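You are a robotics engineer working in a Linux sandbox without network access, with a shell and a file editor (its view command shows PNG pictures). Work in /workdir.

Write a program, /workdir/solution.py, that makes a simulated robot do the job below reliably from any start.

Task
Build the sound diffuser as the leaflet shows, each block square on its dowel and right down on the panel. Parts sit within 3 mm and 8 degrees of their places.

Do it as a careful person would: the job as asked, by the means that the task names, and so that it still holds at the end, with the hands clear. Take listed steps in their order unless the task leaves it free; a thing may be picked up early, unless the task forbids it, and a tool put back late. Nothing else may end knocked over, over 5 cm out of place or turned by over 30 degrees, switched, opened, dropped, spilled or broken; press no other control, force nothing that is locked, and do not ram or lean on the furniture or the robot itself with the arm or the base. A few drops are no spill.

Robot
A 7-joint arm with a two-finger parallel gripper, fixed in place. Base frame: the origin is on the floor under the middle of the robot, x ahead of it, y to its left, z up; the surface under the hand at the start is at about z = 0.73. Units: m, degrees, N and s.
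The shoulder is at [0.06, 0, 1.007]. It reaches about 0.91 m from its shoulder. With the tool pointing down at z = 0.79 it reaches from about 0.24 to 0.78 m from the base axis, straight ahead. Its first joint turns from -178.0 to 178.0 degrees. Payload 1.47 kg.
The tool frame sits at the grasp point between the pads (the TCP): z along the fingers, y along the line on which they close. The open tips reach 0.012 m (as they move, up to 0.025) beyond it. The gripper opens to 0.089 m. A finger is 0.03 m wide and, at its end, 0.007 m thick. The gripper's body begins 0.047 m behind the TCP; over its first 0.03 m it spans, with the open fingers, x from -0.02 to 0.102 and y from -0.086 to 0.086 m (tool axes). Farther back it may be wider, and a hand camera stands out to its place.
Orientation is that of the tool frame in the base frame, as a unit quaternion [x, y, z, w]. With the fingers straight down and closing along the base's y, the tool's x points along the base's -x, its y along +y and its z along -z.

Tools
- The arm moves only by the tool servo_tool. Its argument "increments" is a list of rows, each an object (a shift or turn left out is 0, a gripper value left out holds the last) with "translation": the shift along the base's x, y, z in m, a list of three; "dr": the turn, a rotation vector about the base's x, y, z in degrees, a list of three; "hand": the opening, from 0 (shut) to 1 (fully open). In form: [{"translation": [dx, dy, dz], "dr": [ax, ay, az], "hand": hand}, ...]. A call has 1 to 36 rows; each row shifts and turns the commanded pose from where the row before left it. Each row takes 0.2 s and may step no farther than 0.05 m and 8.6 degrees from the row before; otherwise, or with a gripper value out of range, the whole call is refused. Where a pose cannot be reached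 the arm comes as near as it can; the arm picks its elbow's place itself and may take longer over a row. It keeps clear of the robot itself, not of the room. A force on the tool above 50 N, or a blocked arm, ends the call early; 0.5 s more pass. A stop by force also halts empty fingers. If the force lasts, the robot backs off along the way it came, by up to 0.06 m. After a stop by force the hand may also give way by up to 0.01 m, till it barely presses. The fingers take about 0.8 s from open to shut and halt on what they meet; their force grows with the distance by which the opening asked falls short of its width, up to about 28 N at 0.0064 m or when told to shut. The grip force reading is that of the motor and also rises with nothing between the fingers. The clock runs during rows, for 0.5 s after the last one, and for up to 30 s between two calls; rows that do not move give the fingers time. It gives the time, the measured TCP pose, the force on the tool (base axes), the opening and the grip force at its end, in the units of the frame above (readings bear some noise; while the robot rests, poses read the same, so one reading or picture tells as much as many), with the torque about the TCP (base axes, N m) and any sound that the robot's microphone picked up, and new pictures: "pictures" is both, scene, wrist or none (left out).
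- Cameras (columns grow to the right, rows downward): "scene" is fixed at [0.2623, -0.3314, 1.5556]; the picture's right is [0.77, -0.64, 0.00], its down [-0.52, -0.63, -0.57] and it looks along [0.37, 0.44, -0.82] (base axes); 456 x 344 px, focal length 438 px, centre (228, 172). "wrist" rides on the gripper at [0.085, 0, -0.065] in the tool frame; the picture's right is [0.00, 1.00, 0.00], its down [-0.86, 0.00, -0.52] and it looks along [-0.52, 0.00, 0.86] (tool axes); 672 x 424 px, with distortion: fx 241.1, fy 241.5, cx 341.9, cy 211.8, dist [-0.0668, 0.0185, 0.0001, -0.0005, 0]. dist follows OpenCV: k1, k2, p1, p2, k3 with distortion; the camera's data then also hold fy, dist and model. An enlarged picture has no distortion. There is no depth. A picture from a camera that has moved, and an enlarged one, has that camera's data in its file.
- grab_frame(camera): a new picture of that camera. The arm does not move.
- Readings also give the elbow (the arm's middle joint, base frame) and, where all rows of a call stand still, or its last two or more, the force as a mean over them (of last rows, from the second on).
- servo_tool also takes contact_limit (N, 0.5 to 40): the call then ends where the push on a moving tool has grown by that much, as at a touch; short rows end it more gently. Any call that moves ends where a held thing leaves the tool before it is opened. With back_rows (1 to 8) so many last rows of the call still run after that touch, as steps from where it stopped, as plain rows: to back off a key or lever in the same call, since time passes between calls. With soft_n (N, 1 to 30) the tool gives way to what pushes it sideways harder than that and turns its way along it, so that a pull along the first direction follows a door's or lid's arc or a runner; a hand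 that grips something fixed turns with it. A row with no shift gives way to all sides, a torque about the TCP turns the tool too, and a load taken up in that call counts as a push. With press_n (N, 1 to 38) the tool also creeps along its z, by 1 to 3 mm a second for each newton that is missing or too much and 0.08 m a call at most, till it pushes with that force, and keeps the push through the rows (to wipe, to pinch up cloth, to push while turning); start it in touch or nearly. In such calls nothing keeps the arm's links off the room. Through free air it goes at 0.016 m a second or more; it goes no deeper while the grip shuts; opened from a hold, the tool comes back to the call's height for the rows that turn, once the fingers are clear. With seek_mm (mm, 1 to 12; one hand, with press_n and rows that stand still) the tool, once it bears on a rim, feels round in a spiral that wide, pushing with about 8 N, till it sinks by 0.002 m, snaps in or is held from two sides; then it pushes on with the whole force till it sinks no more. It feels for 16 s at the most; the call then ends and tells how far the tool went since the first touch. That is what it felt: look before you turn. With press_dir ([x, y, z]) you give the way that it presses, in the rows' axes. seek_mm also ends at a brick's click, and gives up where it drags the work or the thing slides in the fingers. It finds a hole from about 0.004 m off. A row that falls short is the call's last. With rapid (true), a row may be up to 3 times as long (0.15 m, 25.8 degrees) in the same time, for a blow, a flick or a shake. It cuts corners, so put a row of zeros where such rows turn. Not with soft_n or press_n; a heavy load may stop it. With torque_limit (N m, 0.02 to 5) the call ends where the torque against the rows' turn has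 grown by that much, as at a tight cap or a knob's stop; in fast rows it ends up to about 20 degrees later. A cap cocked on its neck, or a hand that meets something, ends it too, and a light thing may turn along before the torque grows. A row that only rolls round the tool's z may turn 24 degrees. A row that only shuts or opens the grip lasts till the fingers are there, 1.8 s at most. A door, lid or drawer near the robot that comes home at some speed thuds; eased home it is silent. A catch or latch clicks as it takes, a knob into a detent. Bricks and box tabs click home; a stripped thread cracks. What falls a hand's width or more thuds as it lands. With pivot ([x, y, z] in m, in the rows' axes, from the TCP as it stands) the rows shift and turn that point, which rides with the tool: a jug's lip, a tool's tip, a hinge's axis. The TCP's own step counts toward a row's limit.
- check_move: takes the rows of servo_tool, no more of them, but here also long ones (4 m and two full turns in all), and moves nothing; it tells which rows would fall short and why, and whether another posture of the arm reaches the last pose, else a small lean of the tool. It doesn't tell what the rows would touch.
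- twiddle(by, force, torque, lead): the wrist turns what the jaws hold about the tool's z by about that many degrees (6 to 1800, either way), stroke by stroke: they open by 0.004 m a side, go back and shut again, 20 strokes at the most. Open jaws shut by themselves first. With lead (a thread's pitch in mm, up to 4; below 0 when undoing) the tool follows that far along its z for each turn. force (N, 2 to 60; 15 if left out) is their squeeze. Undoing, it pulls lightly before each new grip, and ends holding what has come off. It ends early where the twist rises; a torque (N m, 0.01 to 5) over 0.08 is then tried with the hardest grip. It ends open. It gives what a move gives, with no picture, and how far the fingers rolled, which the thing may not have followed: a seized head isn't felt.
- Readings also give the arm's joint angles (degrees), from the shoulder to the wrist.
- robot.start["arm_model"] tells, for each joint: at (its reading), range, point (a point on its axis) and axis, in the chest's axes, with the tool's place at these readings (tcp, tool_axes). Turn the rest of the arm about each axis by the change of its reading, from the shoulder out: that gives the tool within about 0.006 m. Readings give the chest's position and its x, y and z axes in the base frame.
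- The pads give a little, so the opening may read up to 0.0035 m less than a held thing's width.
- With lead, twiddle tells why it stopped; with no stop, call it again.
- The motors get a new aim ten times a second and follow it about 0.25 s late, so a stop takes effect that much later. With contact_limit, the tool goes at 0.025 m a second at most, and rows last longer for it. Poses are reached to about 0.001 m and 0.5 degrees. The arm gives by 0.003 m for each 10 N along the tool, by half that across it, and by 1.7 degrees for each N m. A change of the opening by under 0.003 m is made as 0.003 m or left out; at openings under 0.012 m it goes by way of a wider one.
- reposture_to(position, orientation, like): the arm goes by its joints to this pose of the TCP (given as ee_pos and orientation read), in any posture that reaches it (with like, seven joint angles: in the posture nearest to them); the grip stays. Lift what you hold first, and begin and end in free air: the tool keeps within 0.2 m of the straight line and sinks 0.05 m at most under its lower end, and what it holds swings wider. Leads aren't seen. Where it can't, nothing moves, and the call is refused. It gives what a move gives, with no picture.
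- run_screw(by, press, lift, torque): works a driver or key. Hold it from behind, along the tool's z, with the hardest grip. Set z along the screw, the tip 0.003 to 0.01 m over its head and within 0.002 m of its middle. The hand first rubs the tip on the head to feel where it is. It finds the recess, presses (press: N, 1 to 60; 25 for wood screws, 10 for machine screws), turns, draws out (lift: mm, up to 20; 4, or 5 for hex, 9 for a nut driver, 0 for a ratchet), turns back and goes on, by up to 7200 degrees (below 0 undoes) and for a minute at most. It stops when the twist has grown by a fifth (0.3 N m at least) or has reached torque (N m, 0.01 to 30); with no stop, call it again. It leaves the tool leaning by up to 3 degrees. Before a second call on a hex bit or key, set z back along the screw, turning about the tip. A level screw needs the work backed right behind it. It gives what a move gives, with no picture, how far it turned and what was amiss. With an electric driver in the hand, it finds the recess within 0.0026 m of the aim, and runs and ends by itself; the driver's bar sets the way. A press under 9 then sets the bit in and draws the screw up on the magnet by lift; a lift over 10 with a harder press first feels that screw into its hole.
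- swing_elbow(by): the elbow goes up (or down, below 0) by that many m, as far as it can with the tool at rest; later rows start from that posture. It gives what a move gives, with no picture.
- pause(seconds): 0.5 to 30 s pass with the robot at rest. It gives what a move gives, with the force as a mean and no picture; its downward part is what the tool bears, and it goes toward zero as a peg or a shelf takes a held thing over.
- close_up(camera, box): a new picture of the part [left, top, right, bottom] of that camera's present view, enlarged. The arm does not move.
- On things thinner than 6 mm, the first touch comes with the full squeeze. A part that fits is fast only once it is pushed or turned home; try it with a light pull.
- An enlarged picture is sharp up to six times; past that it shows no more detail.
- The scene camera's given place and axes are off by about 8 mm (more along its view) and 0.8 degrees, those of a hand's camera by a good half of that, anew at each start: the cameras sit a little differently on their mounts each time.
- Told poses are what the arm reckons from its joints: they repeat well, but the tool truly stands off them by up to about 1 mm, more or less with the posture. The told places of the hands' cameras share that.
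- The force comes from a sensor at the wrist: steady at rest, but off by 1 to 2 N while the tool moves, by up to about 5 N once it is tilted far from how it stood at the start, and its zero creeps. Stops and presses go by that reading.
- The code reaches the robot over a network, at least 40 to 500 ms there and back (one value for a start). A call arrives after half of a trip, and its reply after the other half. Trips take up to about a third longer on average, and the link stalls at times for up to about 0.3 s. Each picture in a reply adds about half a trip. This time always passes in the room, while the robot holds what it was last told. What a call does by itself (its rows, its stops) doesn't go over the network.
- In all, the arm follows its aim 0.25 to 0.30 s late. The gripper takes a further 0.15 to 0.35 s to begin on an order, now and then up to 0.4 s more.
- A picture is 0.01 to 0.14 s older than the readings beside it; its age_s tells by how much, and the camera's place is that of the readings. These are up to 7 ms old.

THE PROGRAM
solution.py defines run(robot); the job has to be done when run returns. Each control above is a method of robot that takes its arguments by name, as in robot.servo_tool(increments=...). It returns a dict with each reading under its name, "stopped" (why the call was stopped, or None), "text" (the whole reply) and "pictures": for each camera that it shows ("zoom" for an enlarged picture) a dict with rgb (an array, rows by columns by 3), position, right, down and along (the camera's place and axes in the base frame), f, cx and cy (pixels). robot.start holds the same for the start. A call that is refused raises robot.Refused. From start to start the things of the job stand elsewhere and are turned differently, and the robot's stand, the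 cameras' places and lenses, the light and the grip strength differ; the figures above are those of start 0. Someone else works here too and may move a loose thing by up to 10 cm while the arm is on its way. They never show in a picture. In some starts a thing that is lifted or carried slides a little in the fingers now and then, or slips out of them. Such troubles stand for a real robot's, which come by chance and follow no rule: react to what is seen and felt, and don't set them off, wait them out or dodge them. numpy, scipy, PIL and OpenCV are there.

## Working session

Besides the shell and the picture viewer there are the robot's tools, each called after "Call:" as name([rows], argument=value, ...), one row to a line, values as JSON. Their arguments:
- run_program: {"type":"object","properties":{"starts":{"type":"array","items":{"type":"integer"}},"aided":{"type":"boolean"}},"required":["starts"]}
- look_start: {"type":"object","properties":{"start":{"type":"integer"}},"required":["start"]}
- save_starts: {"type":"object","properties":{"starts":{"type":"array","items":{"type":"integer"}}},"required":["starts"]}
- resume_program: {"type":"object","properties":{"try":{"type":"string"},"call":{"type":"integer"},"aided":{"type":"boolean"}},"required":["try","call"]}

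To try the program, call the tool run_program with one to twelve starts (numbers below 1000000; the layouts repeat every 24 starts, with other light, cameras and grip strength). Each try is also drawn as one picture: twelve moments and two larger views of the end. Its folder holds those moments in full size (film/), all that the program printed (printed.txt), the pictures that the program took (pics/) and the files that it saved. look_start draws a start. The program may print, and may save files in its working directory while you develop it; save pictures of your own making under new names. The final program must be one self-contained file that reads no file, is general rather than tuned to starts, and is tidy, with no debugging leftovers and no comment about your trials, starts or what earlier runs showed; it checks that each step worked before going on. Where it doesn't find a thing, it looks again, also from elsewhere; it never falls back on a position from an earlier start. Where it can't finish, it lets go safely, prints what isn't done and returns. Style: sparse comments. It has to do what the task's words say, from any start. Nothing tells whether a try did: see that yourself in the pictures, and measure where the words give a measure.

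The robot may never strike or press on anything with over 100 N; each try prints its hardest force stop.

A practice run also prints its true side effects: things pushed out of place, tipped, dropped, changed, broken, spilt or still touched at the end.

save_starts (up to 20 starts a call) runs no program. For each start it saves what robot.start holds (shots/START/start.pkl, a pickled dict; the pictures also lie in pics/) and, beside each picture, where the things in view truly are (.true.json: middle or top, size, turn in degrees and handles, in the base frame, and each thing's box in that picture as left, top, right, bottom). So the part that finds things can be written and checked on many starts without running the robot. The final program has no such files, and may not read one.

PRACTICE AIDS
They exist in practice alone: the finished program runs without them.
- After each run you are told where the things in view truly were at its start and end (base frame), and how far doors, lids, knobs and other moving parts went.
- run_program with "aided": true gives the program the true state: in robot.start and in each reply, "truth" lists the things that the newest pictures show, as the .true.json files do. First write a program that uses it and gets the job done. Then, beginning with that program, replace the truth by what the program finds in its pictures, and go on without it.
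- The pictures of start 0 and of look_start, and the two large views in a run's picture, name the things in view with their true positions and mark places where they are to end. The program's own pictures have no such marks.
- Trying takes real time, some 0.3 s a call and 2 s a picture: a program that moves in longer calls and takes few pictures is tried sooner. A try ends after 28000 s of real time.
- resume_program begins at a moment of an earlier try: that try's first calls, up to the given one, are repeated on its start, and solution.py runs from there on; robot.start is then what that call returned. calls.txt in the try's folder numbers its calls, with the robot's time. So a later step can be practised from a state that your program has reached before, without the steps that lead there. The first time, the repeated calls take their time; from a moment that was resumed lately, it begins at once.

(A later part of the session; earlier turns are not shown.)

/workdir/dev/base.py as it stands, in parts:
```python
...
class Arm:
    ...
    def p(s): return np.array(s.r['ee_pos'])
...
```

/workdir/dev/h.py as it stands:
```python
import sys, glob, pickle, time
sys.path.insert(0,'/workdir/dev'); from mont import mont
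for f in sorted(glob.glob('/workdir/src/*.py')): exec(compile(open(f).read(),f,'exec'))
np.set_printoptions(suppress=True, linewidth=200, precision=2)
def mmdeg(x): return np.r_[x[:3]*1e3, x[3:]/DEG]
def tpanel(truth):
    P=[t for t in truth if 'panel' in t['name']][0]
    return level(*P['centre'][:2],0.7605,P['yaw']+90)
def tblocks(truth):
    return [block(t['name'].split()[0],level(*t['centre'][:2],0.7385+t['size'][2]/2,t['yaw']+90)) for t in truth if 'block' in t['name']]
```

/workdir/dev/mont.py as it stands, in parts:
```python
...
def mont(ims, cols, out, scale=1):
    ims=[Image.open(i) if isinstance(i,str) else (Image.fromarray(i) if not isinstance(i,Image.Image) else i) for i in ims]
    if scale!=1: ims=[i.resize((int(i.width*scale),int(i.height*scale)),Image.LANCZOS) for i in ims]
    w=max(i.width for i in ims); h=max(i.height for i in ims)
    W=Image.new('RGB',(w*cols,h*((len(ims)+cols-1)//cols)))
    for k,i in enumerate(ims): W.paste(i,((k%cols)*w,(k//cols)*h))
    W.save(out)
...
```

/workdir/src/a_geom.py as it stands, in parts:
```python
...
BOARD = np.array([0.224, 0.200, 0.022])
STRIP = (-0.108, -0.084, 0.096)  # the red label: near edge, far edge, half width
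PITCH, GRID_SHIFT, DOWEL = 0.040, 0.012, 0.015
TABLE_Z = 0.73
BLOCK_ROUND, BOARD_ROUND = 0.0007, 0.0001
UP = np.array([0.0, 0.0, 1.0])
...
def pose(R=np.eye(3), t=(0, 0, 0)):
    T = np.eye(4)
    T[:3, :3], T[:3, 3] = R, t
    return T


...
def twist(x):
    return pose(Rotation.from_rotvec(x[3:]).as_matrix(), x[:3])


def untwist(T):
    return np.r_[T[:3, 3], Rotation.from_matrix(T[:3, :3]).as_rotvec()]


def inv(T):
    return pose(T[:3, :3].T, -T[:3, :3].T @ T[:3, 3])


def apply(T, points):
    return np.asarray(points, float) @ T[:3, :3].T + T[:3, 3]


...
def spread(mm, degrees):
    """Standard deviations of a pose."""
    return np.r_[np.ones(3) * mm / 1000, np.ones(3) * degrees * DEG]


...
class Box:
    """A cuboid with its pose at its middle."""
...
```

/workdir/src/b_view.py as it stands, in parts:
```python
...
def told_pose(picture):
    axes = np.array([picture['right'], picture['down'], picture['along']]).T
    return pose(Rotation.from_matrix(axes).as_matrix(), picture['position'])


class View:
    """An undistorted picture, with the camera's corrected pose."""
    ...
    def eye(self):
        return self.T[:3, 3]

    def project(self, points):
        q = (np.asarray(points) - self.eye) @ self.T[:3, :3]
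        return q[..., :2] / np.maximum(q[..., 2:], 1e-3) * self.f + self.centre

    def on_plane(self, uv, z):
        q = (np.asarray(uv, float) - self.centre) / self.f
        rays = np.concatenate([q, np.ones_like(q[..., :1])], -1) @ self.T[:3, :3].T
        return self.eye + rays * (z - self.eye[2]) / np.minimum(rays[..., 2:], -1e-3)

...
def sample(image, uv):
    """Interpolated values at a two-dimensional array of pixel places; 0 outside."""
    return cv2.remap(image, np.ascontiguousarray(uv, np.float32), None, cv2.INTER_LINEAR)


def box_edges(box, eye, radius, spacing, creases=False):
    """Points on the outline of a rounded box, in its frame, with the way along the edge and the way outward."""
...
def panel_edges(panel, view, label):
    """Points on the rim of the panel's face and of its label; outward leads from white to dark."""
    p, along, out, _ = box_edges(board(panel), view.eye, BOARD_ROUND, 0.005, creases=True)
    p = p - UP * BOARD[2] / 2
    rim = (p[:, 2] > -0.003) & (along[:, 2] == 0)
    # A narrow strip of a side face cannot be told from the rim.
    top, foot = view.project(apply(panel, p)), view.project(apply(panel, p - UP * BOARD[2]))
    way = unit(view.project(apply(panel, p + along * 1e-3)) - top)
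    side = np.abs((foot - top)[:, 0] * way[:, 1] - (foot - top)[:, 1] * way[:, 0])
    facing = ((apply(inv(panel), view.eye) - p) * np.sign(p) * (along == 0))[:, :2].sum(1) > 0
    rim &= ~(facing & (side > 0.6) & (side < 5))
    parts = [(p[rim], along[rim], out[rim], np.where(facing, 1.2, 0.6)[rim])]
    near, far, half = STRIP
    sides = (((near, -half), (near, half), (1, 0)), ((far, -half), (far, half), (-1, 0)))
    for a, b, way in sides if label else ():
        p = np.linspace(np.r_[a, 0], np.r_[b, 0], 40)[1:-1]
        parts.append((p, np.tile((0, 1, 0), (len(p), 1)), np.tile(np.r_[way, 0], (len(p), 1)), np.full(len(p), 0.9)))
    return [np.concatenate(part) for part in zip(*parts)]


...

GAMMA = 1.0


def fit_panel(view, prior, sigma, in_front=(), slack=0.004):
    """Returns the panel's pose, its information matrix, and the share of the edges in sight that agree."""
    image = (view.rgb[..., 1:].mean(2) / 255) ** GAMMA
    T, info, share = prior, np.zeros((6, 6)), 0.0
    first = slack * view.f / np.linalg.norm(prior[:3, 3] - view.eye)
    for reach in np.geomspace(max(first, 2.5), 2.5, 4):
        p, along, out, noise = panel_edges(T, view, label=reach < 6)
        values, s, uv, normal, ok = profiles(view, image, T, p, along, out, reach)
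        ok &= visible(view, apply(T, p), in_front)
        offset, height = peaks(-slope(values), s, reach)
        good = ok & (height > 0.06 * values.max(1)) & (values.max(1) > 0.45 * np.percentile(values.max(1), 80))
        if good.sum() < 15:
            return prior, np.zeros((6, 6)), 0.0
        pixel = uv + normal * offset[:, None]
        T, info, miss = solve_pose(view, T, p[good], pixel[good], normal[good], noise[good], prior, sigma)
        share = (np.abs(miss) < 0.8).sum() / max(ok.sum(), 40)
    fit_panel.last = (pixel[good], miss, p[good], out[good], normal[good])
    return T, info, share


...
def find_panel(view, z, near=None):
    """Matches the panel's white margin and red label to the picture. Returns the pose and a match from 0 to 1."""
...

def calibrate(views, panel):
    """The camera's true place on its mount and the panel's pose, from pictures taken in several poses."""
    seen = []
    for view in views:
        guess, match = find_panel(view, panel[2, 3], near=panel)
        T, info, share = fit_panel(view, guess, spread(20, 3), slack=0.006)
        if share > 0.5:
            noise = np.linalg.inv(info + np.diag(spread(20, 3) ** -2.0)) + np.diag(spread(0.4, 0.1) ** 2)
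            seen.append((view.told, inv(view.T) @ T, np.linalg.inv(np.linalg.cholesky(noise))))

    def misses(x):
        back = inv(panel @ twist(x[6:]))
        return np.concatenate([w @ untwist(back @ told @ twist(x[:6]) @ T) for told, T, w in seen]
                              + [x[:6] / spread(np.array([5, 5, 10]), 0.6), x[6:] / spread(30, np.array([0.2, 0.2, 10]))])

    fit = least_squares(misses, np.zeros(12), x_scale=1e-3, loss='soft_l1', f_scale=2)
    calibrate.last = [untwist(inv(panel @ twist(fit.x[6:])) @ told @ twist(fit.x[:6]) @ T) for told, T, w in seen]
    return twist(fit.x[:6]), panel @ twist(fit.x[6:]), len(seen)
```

View /workdir/pics/a.png

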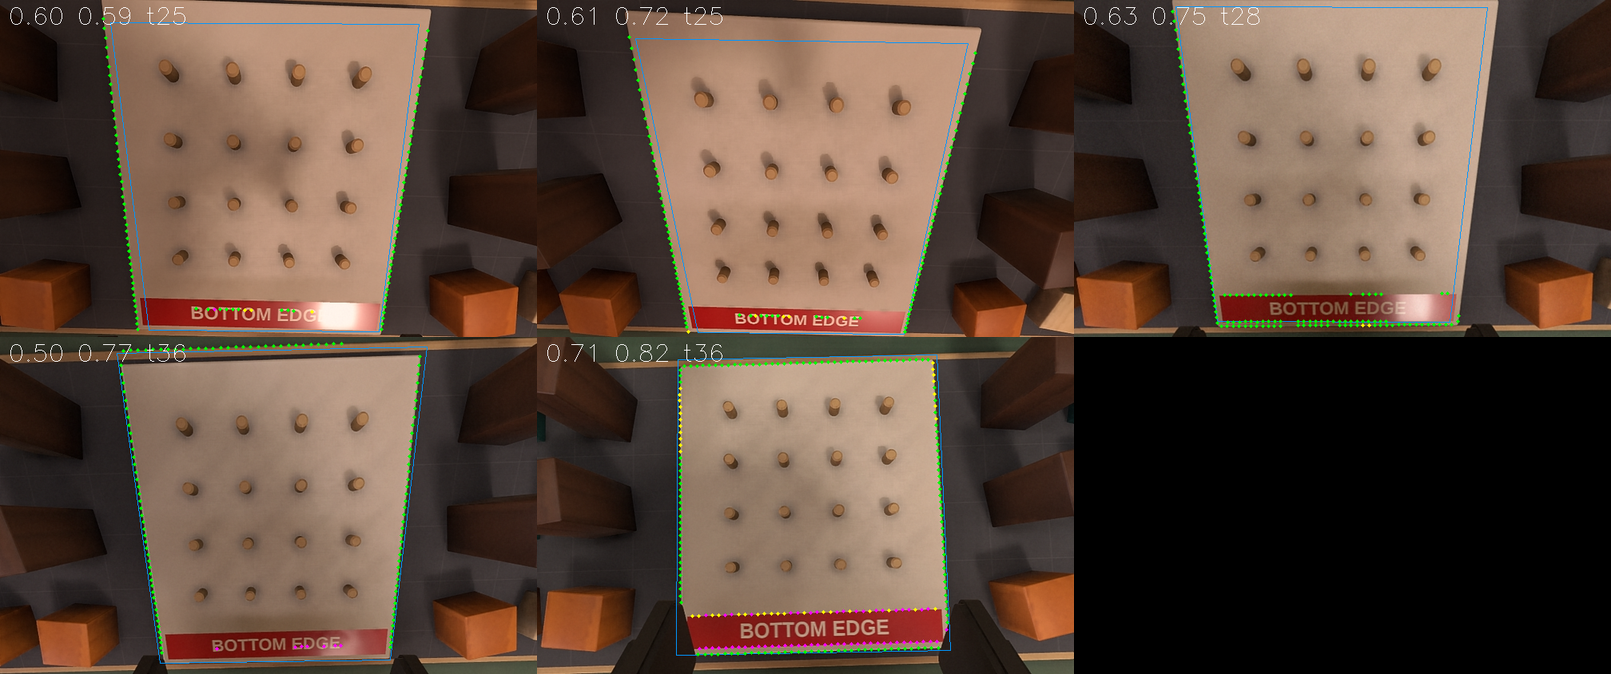

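```bash
cd /workdir; python3 - <<'EOF'
s=open('src/b_view.py').read()
s=s.replace("GAMMA = 1.0\n\n\n","")
s=s.replace("(view.rgb[..., 1:].mean(2) / 255) ** GAMMA","(view.rgb[..., 1:].mean(2) / 255) ** 1.8")
a=s.index('def calibrate('); 
s=s[:a]+'''def sight_panel(view, near):
    """Fits the panel where its pose is known only to a centimetre or two."""
    guess = max((find_panel(view, near[2, 3] + dz, near) for dz in (0, -0.007, 0.007, -0.014, 0.014)), key=lambda g: g[1])
    return fit_panel(view, guess[0], spread(20, 2), slack=0.005)


def calibrate(sightings, panel):
    """The camera's correction and the panel's pose, from (told camera pose, panel as seen, information)."""
    weights = [np.linalg.inv(np.linalg.cholesky(np.linalg.inv(info + np.diag(spread(20, 2) ** -2.0))
                                                + np.diag(spread(0.4, 0.1) ** 2))) for _, _, info in sightings]

    def misses(x):
        back = inv(panel @ twist(x[6:]))
        seen = [w @ untwist(back @ told @ twist(x[:6]) @ T) for (told, T, _), w in zip(sightings, weights)]
        return np.concatenate(seen + [x[:6] / spread(np.array([5, 5, 10]), 0.5),
                                      x[6:] / spread(np.array([30, 30, 10]), np.array([0.2, 0.2, 10]))])

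    x = least_squares(misses, np.zeros(12), x_scale=1e-3, loss='soft_l1', f_scale=2).x
    calibrate.last = [untwist(inv(panel @ twist(x[6:])) @ told @ twist(x[:6]) @ T) for told, T, w in sightings]
    return twist(x[:6]), panel @ twist(x[6:])

'''
open('src/b_view.py','w').write(s)
EOF
cat > dev/t1.py <<'EOF'
exec(open('dev/h.py').read())
st=[]
for d in sorted(glob.glob('runs/008*')):
    L=pickle.load(open(d+'/log.pkl','rb')); P=tpanel(L[0]['rr']['truth'])
    P0,m=find_panel(View(L[0]['pic']),0.76)
    X=np.eye(4); P2=P0; S=[]; sh=[]
    for l in L:
        if l['tag'] not in ('survey','cal'): continue
        v=View(l['pic'],X); T,info,share=sight_panel(v,P2); sh.append(share)
        if share>.7: S.append((v.told,inv(v.T)@T,info)); X,P2=calibrate(S,P0)
    r=np.array([mmdeg(q) for q in calibrate.last])
    print(d[-7:],len(S),'X',mmdeg(untwist(X)),'P',mmdeg(untwist(inv(P)@P2)),'sd',r.std(0),round(min(sh),2))
    if d[-2:]=='t3': print(r)
    pickle.dump((X,P2),open(d+'/X.pkl','wb'))
    for l in L:
        if l['tag']!='cal': continue
        v=View(l['pic'],X); T,_,_=fit_panel(v,P2,spread(20,3)); px,miss,p,out,nr=fit_panel.last
        e=apply(inv(T),v.eye); lab=abs(p[:,2])<1e-9
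        for k,m in enumerate((lab&(out[:,0]>.5),lab&(out[:,0]<-.5))):
            if m.sum()>10: st.append((k,(p[m,0].mean()-e[0])/e[2],-np.median(miss[m])*np.sign(out[m,0].mean())*e[2]/v.f*1e3))
    a,b=[l for l in L if l['tag'] in('z1','z3')]; 
    va,vb=View(a['pic'],X),View(b['pic'],X); g=np.stack(np.meshgrid(np.arange(672.),np.arange(float(vb.shape[0]))),-1)
    w=sample(va.rgb[...,1],va.project(vb.on_plane(g,.76))); M=np.eye(2,3,dtype=np.float32)
    cv2.findTransformECC(cv2.GaussianBlur(vb.rgb[...,1],(0,0),2),w,M,cv2.MOTION_TRANSLATION); print('   zoom shift',M[:,2],vb.f/va.f)
st=np.array(st)
for k in (0,1): q=st[st[:,0]==k]; print(np.polyfit(q[:,1],q[:,2],1),q[:,2].std())
EOF
python3 dev/t1.py
```

```text
start24 9 X [-2.38 -2.61  1.89 -0.25 -0.16  0.12] P [ 0.58  0.53 -1.31  0.04  0.05 -0.37] sd [0.1  0.43 0.19 0.04 0.13 0.02] 0.72
   zoom shift [ 0.45 -0.1 ] 3.0149647887323945
start25 9 X [ 1.9  -2.47 11.65  0.12  0.43  0.25] P [-0.74  0.2  -0.86  0.09  0.03  0.11] sd [0.2  0.31 0.2  0.16 0.1  0.05] 0.82
   zoom shift [0.33 0.06] 3.0149647887323945
start26 7 X [-4.48 -2.48 -2.25 -0.14 -0.05  0.55] P [ 0.8   0.44 -0.64  0.04  0.05 -0.2 ] sd [0.07 0.45 0.22 0.09 0.15 0.04] 0.61
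   zoom shift [ 0.43 -0.19] 3.0149647887323945
start28 8 X [ 2.01 -0.56  8.34 -0.19  0.32  0.38] P [ 1.13 -0.71 -0.4   0.04  0.05 -0.03] sd [0.72 1.3  1.57 0.08 0.1  0.04] 0.5
   zoom shift [ 0.31 -0.24] 3.0149647887323945
_start3 9 X [ 2.95 -6.03 -2.82 -0.15  0.14 -0.18] P [ 0.06 -1.34  2.21  0.12 -0.02 -0.13] sd [0.31 0.89 0.42 0.1  0.14 0.08] 0.76
[[-0.58  0.25 -0.05  0.1   0.31  0.02]
 [-0.18  0.29 -0.37  0.05 -0.07  0.03]
 [-0.14 -1.82 -0.69  0.04 -0.06  0.02]
 [-0.14 -0.2   0.29 -0.06 -0.05 -0.05]
 [ 0.42  0.85 -0.08  0.18  0.01  0.08]
 [-0.02  0.09  0.58  0.18 -0.13  0.06]
 [ 0.24  0.66  0.66  0.07 -0.06  0.07]
 [ 0.1  -0.18 -0.04 -0.09  0.17 -0.04]
 [ 0.46 -1.64 -0.38 -0.09  0.13 -0.18]]
   zoom shift [ 0.09 -0.31] 3.0149647887323945
start36 9 X [-4.21 -0.14 -5.04  0.14  0.    0.1 ] P [-0.08  0.95 -0.83  0.02  0.08  0.47] sd [0.12 0.45 0.27 0.05 0.09 0.03] 0.7
   zoom shift [ 0.08 -0.05] 3.0149647887323945
start37 8 X [ 0.07 -0.84  3.03  0.25 -0.08 -0.15] P [-0.23 -0.65 -1.34 -0.01  0.07 -0.09] sd [0.14 0.48 0.29 0.18 0.08 0.03] 0.58
   zoom shift [0.5  0.08] 3.0149647887323945
start46 9 X [-1.11  1.75 -2.8  -0.19 -0.36 -0.36] P [-0.05  0.21 -1.53  0.05  0.09 -0.23] sd [0.17 0.38 0.22 0.05 0.16 0.02] 0.77
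   zoom shift [ 0.37 -0.43] 3.0149647887323945
[0.81 0.57] 0.14482139057411061
[0.86 0.54] 0.15949927675390638
```

```bash
cd /workdir; python3 - <<'EOF'
s=open('src/a_geom.py').read()
s=s.replace("STRIP = (-0.108, -0.084, 0.096)","STRIP = (-0.1075, -0.0835, 0.096)")
s=s.replace("BLOCK_ROUND, BOARD_ROUND = 0.0007, 0.0001","BLOCK_ROUND, BOARD_BEVEL = 0.0007, 0.0008")
open('src/a_geom.py','w').write(s)
s=open('src/b_view.py').read()
s=s.replace("view.eye, BOARD_ROUND, 0.005, creases=True)\n    p = p - UP * BOARD[2] / 2","view.eye, 0.0, 0.005, creases=True)\n    p = p - UP * (BOARD[2] / 2 + BOARD_BEVEL)")
open('src/b_view.py','w').write(s)
EOF
python3 dev/t1.py | grep -v -e zoom -e '^ \[' ; cat > dev/t4.py <<'EOF'
exec(open('dev/h.py').read())
def toolpose(r): return pose(Rotation.from_quat(r['orientation']).as_matrix(), r['ee_pos'])
ims=[]
for d in sorted(glob.glob('runs/008*')):
    L=pickle.load(open(d+'/log.pkl','rb')); X,P=pickle.load(open(d+'/X.pkl','rb'))
    Ms=[inv(toolpose(l['r']))@told_pose(l['pic']) for l in L]
    dd=np.array([untwist(inv(Ms[0])@m) for m in Ms]); M=Ms[0]@twist(dd.mean(0))
    pickle.dump(M,open(d+'/M.pkl','wb'))
    print(d[-4:],M[:3,3]*1e3,M[:3,2]*100,M[:3,0]*100,mmdeg(dd.std(0)),L[0]['r']['width'])
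    v=View(L[0]['pic'],X); tool=v.told@inv(M); w=L[0]['r']['width']
    im=cv2.resize((255*(v.rgb/255)**.6).astype(np.uint8),None,fx=4,fy=4,interpolation=cv2.INTER_CUBIC)
    for sg in(-1,1):
        b=Box(tool@pose(t=(0,sg*(w/2+.0035),.012-.02)),(.03,.007,.04))
        p,al,out,_=box_edges(b,v.eye,0,.001)
        for u in v.project(apply(b.T,p)): cv2.circle(im,tuple(((u+.5)*4).astype(int).tolist()),1,(0,255,0),-1)
    ims.append(im[950:1550,720:1200]);ims.append(im[950:1550,1520:2000])
mont(ims[:8]+ims[8:12],6,'pics/a.png',.66)
EOF
python3 dev/t4.py
```

```text
start24 9 X [-2.38 -2.63  1.89 -0.26 -0.16  0.12] P [ 0.55  0.52 -0.56  0.04  0.04 -0.37] sd [0.09 0.41 0.19 0.04 0.11 0.02] 0.72
start25 9 X [ 1.94 -2.49 11.66  0.11  0.42  0.25] P [-0.8   0.21 -0.1   0.07  0.01  0.11] sd [0.12 0.26 0.15 0.06 0.08 0.02] 0.82
start26 8 X [-4.45 -2.71 -1.61 -0.15 -0.04  0.51] P [ 0.75  0.44 -0.55  0.07  0.06 -0.16] sd [0.1  0.42 0.2  0.07 0.13 0.03] 0.63
start28 8 X [ 2.05 -0.55  8.33 -0.19  0.31  0.4 ] P [ 1.1  -0.72  0.34  0.05  0.03 -0.05] sd [0.31 0.29 0.51 0.07 0.08 0.03] 0.5
_start3 9 X [ 2.98 -6.11 -2.8  -0.17  0.13 -0.19] P [ 0.03 -1.35  2.95  0.12 -0.02 -0.13] sd [0.32 0.83 0.38 0.09 0.12 0.07] 0.75
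[[-0.62  0.25 -0.06  0.13  0.26  0.03]
start36 9 X [-4.19 -0.18 -5.05  0.13 -0.    0.1 ] P [-0.1   0.93 -0.08  0.03  0.08  0.46] sd [0.11 0.44 0.23 0.05 0.09 0.02] 0.86
start37 9 X [ 0.05 -1.    3.27  0.24 -0.07 -0.16] P [-0.25 -0.67 -0.86 -0.01  0.06 -0.08] sd [0.12 0.43 0.25 0.16 0.07 0.03] 0.7
start46 9 X [-1.12  1.71 -2.8  -0.2  -0.36 -0.36] P [-0.08  0.2  -0.78  0.05  0.08 -0.23] sd [0.15 0.37 0.21 0.05 0.16 0.02] 0.83
[0.2  0.17] 0.061169645907848375
[0.22 0.14] 0.061344941555632256
rt24 [ 87.     0.14 -65.76] [-51.63  -0.06  85.64] [  0.1  100.     0.14] [0.52 0.22 0.3  0.04 0.06 0.24] 0.0888
rt25 [ 85.78   0.04 -66.11] [-51.77   0.01  85.56] [  0.09 100.     0.04] [0.34 0.14 0.16 0.04 0.04 0.04] 0.0889
rt26 [ 86.8   -0.42 -65.79] [-51.74  -0.08  85.58] [  0.01 100.     0.1 ] [0.28 0.28 0.28 0.07 0.06 0.04] 0.0888
rt28 [ 86.93   0.1  -65.63] [-51.71   0.06  85.59] [  0.21 100.     0.06] [0.31 0.33 0.27 0.03 0.04 0.03] 0.0888
art3 [ 86.86  -0.1  -65.74] [-51.75  -0.08  85.57] [ -0.11 100.     0.03] [0.49 0.3  0.44 0.05 0.07 0.05] 0.0888
rt36 [ 86.42  -0.48 -66.12] [-51.71  -0.09  85.59] [ -0.11 100.     0.04] [0.46 0.23 0.22 0.06 0.07 0.07] 0.0888
rt37 [ 86.71   0.46 -66.02] [-51.64   0.12  85.64] [ -0.03 100.    -0.16] [0.17 0.25 0.24 0.05 0.05 0.04] 0.0887
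rt46 [ 86.23   0.56 -65.86] [-51.71   0.05  85.59] [  0.09 100.    -0.  ] [0.51 0.22 0.27 0.04 0.06 0.07] 0.0889
```

View /workdir/pics/a.png

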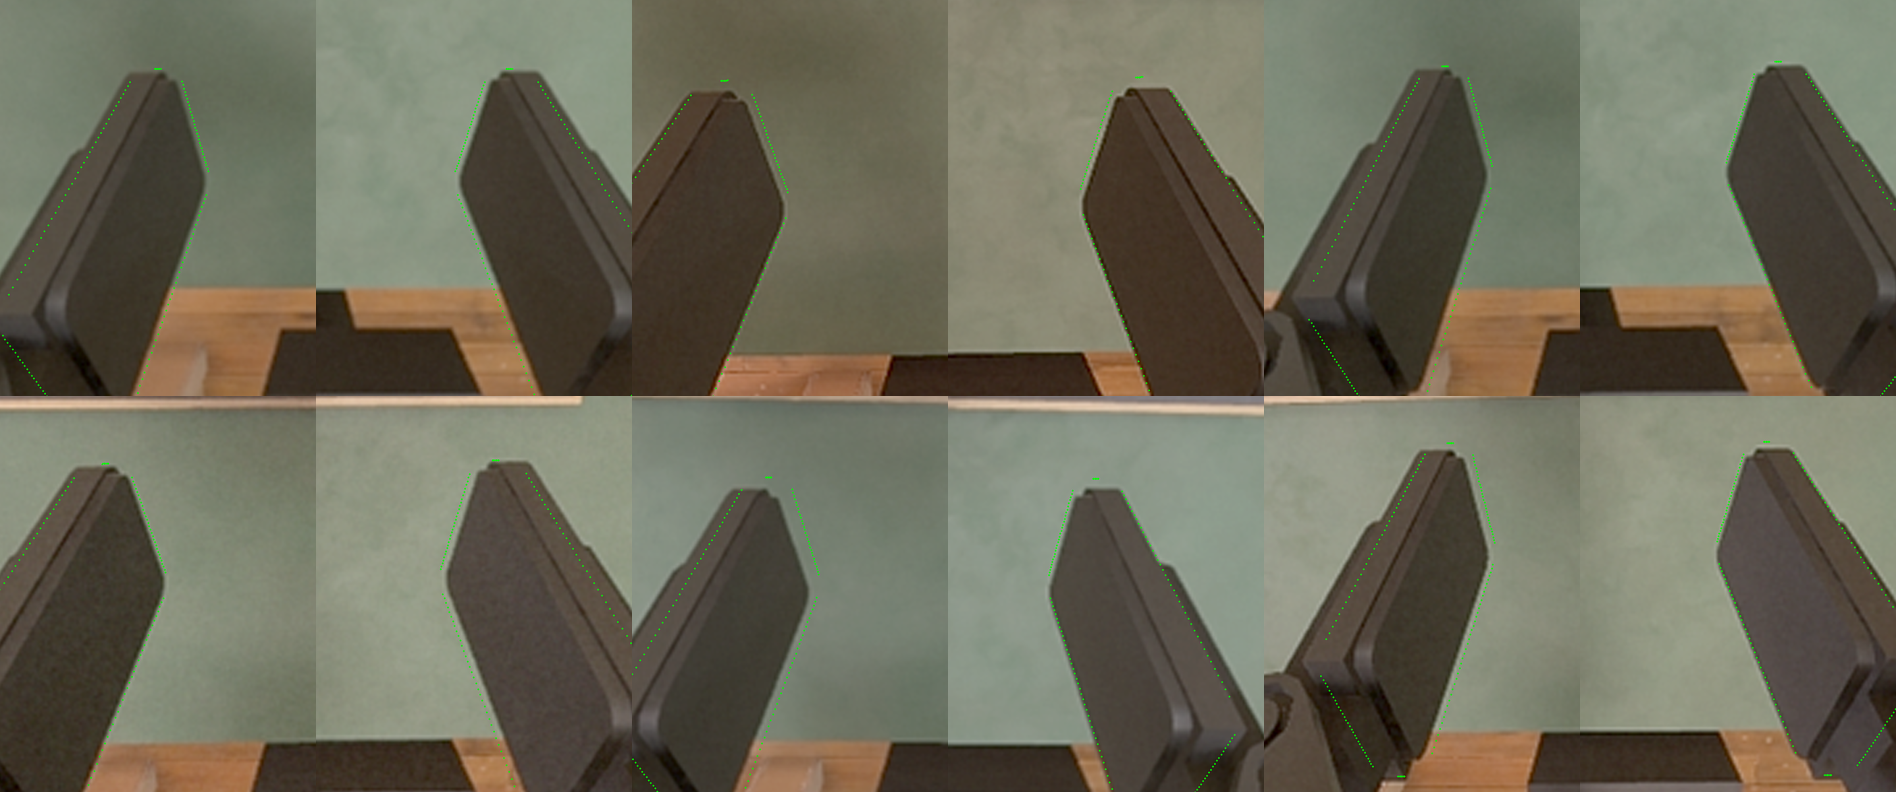

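```bash
cd /workdir; cat > dev/t5.py <<'EOF'
exec(open('dev/h.py').read())
import re
def toolpose(r): return pose(Rotation.from_quat(r['orientation']).as_matrix(), r['ee_pos'])
for d in ['runs/008_start24','runs/008_start37']:
    L=pickle.load(open(d+'/log.pkl','rb')); M=pickle.load(open(d+'/M.pkl','rb'))
    G=[l for l in open(d+'/out.txt') if l.startswith('go')]
    for l in L:
        g=[q for q in G if q.strip().endswith('t '+str(l['r']['time']))]
        if not g: continue
        cmd=np.array(re.findall(r'\[(.*?)\]',g[0])[0].split(),float)
        t=told_pose(l['pic'])@inv(M)
        print(l['tag'],'read-cmd',(l['r']['ee_pos']-cmd)*1e3,'cam-cmd',(t[:3,3]-cmd)*1e3,'rot',mmdeg(untwist(inv(toolpose(l['r']))@t))[3:],l['pic']['age_s'])
print(L[0]['rr'].keys(), L[0]['rr']['text'])
EOF
python3 dev/t5.py
```

```text
leaf read-cmd [-0.3 -1.1  0.4] cam-cmd [-0.   -0.78 -0.39] rot [-0.09  0.05  0.06] 0.041
cal read-cmd [-0.3  0.1  0. ] cam-cmd [-0.28 -0.23 -0.04] rot [-0.04  0.01  0.12] 0.026
cal read-cmd [-0.5  0.3 -0.1] cam-cmd [-0.28 -0.3   0.16] rot [-0.04  0.01  0.14] 0.025
side read-cmd [-0.5  0.3 -0.1] cam-cmd [-0.29 -0.31  0.07] rot [-0.04  0.    0.14] 0.041
cal read-cmd [-0.6 -0.7 -0.7] cam-cmd [-0.47 -0.29 -0.64] rot [-0.14  0.01  0.13] 0.023
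cal read-cmd [-0.8 -0.9 -0.3] cam-cmd [-0.57 -0.4  -0.04] rot [-0.14  0.01  0.12] 0.044
side read-cmd [-0.8 -0.9 -0.3] cam-cmd [-0.67 -0.4  -0.04] rot [-0.14  0.01  0.12] 0.043
cal read-cmd [-0.7 -0.1  0.5] cam-cmd [-0.84 -0.83  0.84] rot [-0.21 -0.01  0.1 ] 0.024
cal read-cmd [-0.1 -0.2 -0.1] cam-cmd [-0.32 -0.16  0.19] rot [-0.01 -0.07  0.13] 0.028
cal read-cmd [-0.8 -0.3  0.1] cam-cmd [-0.56  0.22  0.07] rot [-0.07 -0.1   0.03] 0.019
cal read-cmd [-1.  -0.2  0.7] cam-cmd [-0.99  0.24  0.35] rot [ 0.26 -0.03 -0.34] 0.02
z1 read-cmd [-1.  -0.2  0.7] cam-cmd [-0.84 -0.25  0.53] rot [ 0.23  0.01 -0.31] 0.046
z3 read-cmd [-1.  -0.2  0.7] cam-cmd [-0.84 -0.26  0.53] rot [ 0.23  0.   -0.32] 0.035
raw read-cmd [-1.  -0.2  0.7] cam-cmd [-0.84 -0.26  0.53] rot [ 0.23  0.   -0.32] 0.021
leaf read-cmd [-0.3  0.  -0.3] cam-cmd [-0.27 -0.1  -0.15] rot [-0.06  0.03 -0.08] 0.031
cal read-cmd [0.2 0.  0.5] cam-cmd [-0.04  0.02  0.36] rot [ 0.02 -0.04 -0.08] 0.036
cal read-cmd [-0.4  0.2  0.2] cam-cmd [-0.26  0.05 -0.02] rot [-0.01  0.06  0.06] 0.035
side read-cmd [-0.4  0.2  0.2] cam-cmd [-0.38  0.12 -0.21] rot [-0.    0.05  0.04] 0.019
cal read-cmd [-0.2 -0.4 -0.4] cam-cmd [-0.39 -0.32 -0.5 ] rot [ 0.02  0.04 -0.04] 0.034
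cal read-cmd [-0.1 -0.1  0. ] cam-cmd [-0.16 -0.02 -0.12] rot [-0.05  0.06 -0.08] 0.03
side read-cmd [-0.1 -0.1  0. ] cam-cmd [-0.16 -0.03 -0.02] rot [-0.07  0.06 -0.08] 0.033
cal read-cmd [-0.5  0.3  0.5] cam-cmd [-0.88 -0.37  0.53] rot [-0.01 -0.08  0.04] 0.039
cal read-cmd [-0.4  0.1  0.2] cam-cmd [-0.45  0.23  0.24] rot [ 0.07 -0.   -0.02] 0.041
cal read-cmd [0.  0.  0.3] cam-cmd [ 0.45 -0.21  0.11] rot [ 0.05 -0.06 -0.  ] 0.023
cal read-cmd [-0.5 -0.2 -0.1] cam-cmd [-0.49 -0.07  0.09] rot [ 0.03 -0.04  0.01] 0.018
z1 read-cmd [-0.5 -0.2 -0.1] cam-cmd [-0.34 -0.24  0.28] rot [ 0.01 -0.01  0.04] 0.025
z3 read-cmd [-0.5 -0.2 -0.1] cam-cmd [-0.34 -0.24  0.38] rot [ 0.   -0.01  0.05] 0.031
raw read-cmd [-0.5 -0.2 -0.1] cam-cmd [-0.35 -0.34  0.28] rot [-0.   -0.02  0.06] 0.024
dict_keys(['stopped', 'text', '0.94 times; it has an f, cx and cy of its own', 'truth']) 0.94 times; it has an f, cx and cy of its own
```

```bash
cd /workdir && ls -la . src dev runs | head -120 && cat src/a_geom.py
```

```text
.:
total 40
drwxr-xr-x  8 agent agent 4096 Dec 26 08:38 .
drwxr-xr-x 22 root  root  4096 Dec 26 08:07 ..
drwxr-xr-x  2 agent agent 4096 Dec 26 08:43 dev
drwxr-xr-x  2 agent agent 4096 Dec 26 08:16 pics
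drwxr-xr-x 19 agent agent 4096 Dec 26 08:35 runs
drwxr-xr-x 26 agent agent 4096 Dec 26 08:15 shots
-rw-r--r--  1 agent agent 3853 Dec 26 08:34 solution.py
drwxr-xr-x  2 agent agent 4096 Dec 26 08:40 src
drwxr-xr-x  3 agent agent 4096 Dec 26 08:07 start0

dev:
total 48
drwxr-xr-x 2 agent agent 4096 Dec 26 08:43 .
drwxr-xr-x 8 agent agent 4096 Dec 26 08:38 ..
-rw-r--r-- 1 agent agent 5335 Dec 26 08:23 ba.py
-rw-r--r-- 1 agent agent 2193 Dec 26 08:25 base.py
-rw-r--r-- 1 agent agent  571 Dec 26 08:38 h.py
-rw-r--r-- 1 agent agent  604 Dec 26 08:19 mont.py
-rw-r--r-- 1 agent agent 1581 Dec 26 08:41 t1.py
-rw-r--r-- 1 agent agent  865 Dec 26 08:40 t2.py
-rw-r--r-- 1 agent agent  563 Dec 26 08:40 t3.py
-rw-r--r-- 1 agent agent 1061 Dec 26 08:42 t4.py
-rw-r--r-- 1 agent agent  748 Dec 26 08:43 t5.py

runs:
total 76
drwxr-xr-x 19 agent agent 4096 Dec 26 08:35 .
drwxr-xr-x  8 agent agent 4096 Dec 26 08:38 ..
drwxr-xr-x  3 agent agent 4096 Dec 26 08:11 002_start1
drwxr-xr-x  4 agent agent 4096 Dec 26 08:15 004_start0
drwxr-xr-x  4 agent agent 4096 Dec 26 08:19 005_start0
drwxr-xr-x  4 agent agent 4096 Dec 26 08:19 005_start1
drwxr-xr-x  4 agent agent 4096 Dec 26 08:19 005_start2
drwxr-xr-x  4 agent agent 4096 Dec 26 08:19 005_start3
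drwxr-xr-x  4 agent agent 4096 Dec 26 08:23 006_start0
drwxr-xr-x  4 agent agent 4096 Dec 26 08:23 006_start3
drwxr-xr-x  4 agent agent 4096 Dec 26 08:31 007_start0
drwxr-xr-x  4 agent agent 4096 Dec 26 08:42 008_start24
drwxr-xr-x  4 agent agent 4096 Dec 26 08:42 008_start25
drwxr-xr-x  4 agent agent 4096 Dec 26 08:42 008_start26
drwxr-xr-x  4 agent agent 4096 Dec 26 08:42 008_start28
drwxr-xr-x  4 agent agent 4096 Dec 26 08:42 008_start3
drwxr-xr-x  4 agent agent 4096 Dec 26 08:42 008_start36
drwxr-xr-x  4 agent agent 4096 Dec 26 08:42 008_start37
drwxr-xr-x  4 agent agent 4096 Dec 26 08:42 008_start46

src:
total 24
drwxr-xr-x 2 agent agent  4096 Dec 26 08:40 .
drwxr-xr-x 8 agent agent  4096 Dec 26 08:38 ..
-rw-r--r-- 1 agent agent  3455 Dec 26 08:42 a_geom.py
-rw-r--r-- 1 agent agent 10713 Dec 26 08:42 b_view.py
"""Builds the sound diffuser: reads the leaflet's plan, then sets the blocks on their dowels, shortest first."""
import itertools

import cv2
import numpy as np
from scipy.optimize import least_squares, linear_sum_assignment
from scipy.spatial.transform import Rotation

SIDE = 0.038
HEIGHT = {'cream': 0.025, 'orange': 0.045, 'teal': 0.065, 'brown': 0.085}  # in the leaflet's order
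BOARD = np.array([0.224, 0.200, 0.022])
STRIP = (-0.1075, -0.0835, 0.096)  # the red label: near edge, far edge, half width
PITCH, GRID_SHIFT, DOWEL = 0.040, 0.012, 0.015
TABLE_Z = 0.73
BLOCK_ROUND, BOARD_BEVEL = 0.0007, 0.0008
UP = np.array([0.0, 0.0, 1.0])
DEG = np.pi / 180


# ---------------------------------------------------------------- geometry

def pose(R=np.eye(3), t=(0, 0, 0)):
    T = np.eye(4)
    T[:3, :3], T[:3, 3] = R, t
    return T


def turn(axis, degrees):
    return Rotation.from_euler(axis, degrees, degrees=True).as_matrix()


def level(x, y, z, yaw):
    return pose(turn('z', yaw), (x, y, z))


def shifted(T, by):
    return pose(T[:3, :3], T[:3, 3] + by)


def twist(x):
    return pose(Rotation.from_rotvec(x[3:]).as_matrix(), x[:3])


def untwist(T):
    return np.r_[T[:3, 3], Rotation.from_matrix(T[:3, :3]).as_rotvec()]


def inv(T):
    return pose(T[:3, :3].T, -T[:3, :3].T @ T[:3, 3])


def apply(T, points):
    return np.asarray(points, float) @ T[:3, :3].T + T[:3, 3]


def unit(v):
    return v / np.maximum(np.linalg.norm(v, axis=-1, keepdims=True), 1e-12)


def yaw_of(T):
    return np.arctan2(T[1, 0], T[0, 0]) / DEG


def wrap(degrees, period=360):
    return (degrees + period / 2) % period - period / 2


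def spread(mm, degrees):
    """Standard deviations of a pose."""
    return np.r_[np.ones(3) * mm / 1000, np.ones(3) * degrees * DEG]


SIGNS = np.array(list(itertools.product((-1, 1), repeat=3)))


class Box:
    """A cuboid with its pose at its middle."""

    def __init__(self, T, size, name=None):
        self.T, self.size, self.name = T, np.array(size, float), name

    @property
    def at(self):
        return self.T[:3, 3]

    def corners(self, grow=0.0):
        return apply(self.T, SIGNS * (self.size / 2 + grow))

    def moved(self, T):
        return Box(T, self.size, self.name)

    def distance(self, points):
        q = np.abs(apply(inv(self.T), points)) - self.size / 2
        return np.linalg.norm(np.maximum(q, 0), axis=-1) + np.minimum(q.max(-1), 0)

    def hides(self, eye, points, grow=0.0):
        """Whether the box lies between the eye and each point."""
        back = inv(self.T)
        o = apply(back, eye)
        d = apply(back, points) - o
        d = np.where(np.abs(d) < 1e-9, 1e-9, d)
        half = self.size / 2 + grow
        a, b = (-half - o) / d, (half - o) / d
        enter, leave = np.minimum(a, b).max(-1), np.maximum(a, b).min(-1)
        return (enter < leave) & (enter < 1) & (leave > 0)


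def block(name, T):
    return Box(T, (SIDE, SIDE, HEIGHT[name]), name)


def board(panel):
    """A panel's pose is that of the middle of its face, with x away from the red label."""
    return Box(panel @ pose(t=(0, 0, -BOARD[2] / 2)), BOARD, 'panel')


def dowel_foot(cell):
    """Rows count from the far edge, columns from the left, as on the leaflet."""
    return np.array([GRID_SHIFT + (1.5 - cell[0]) * PITCH, (1.5 - cell[1]) * PITCH, 0.0])


def seated(panel, cell, name):
    return block(name, panel @ pose(t=dowel_foot(cell) + UP * HEIGHT[name] / 2))
```

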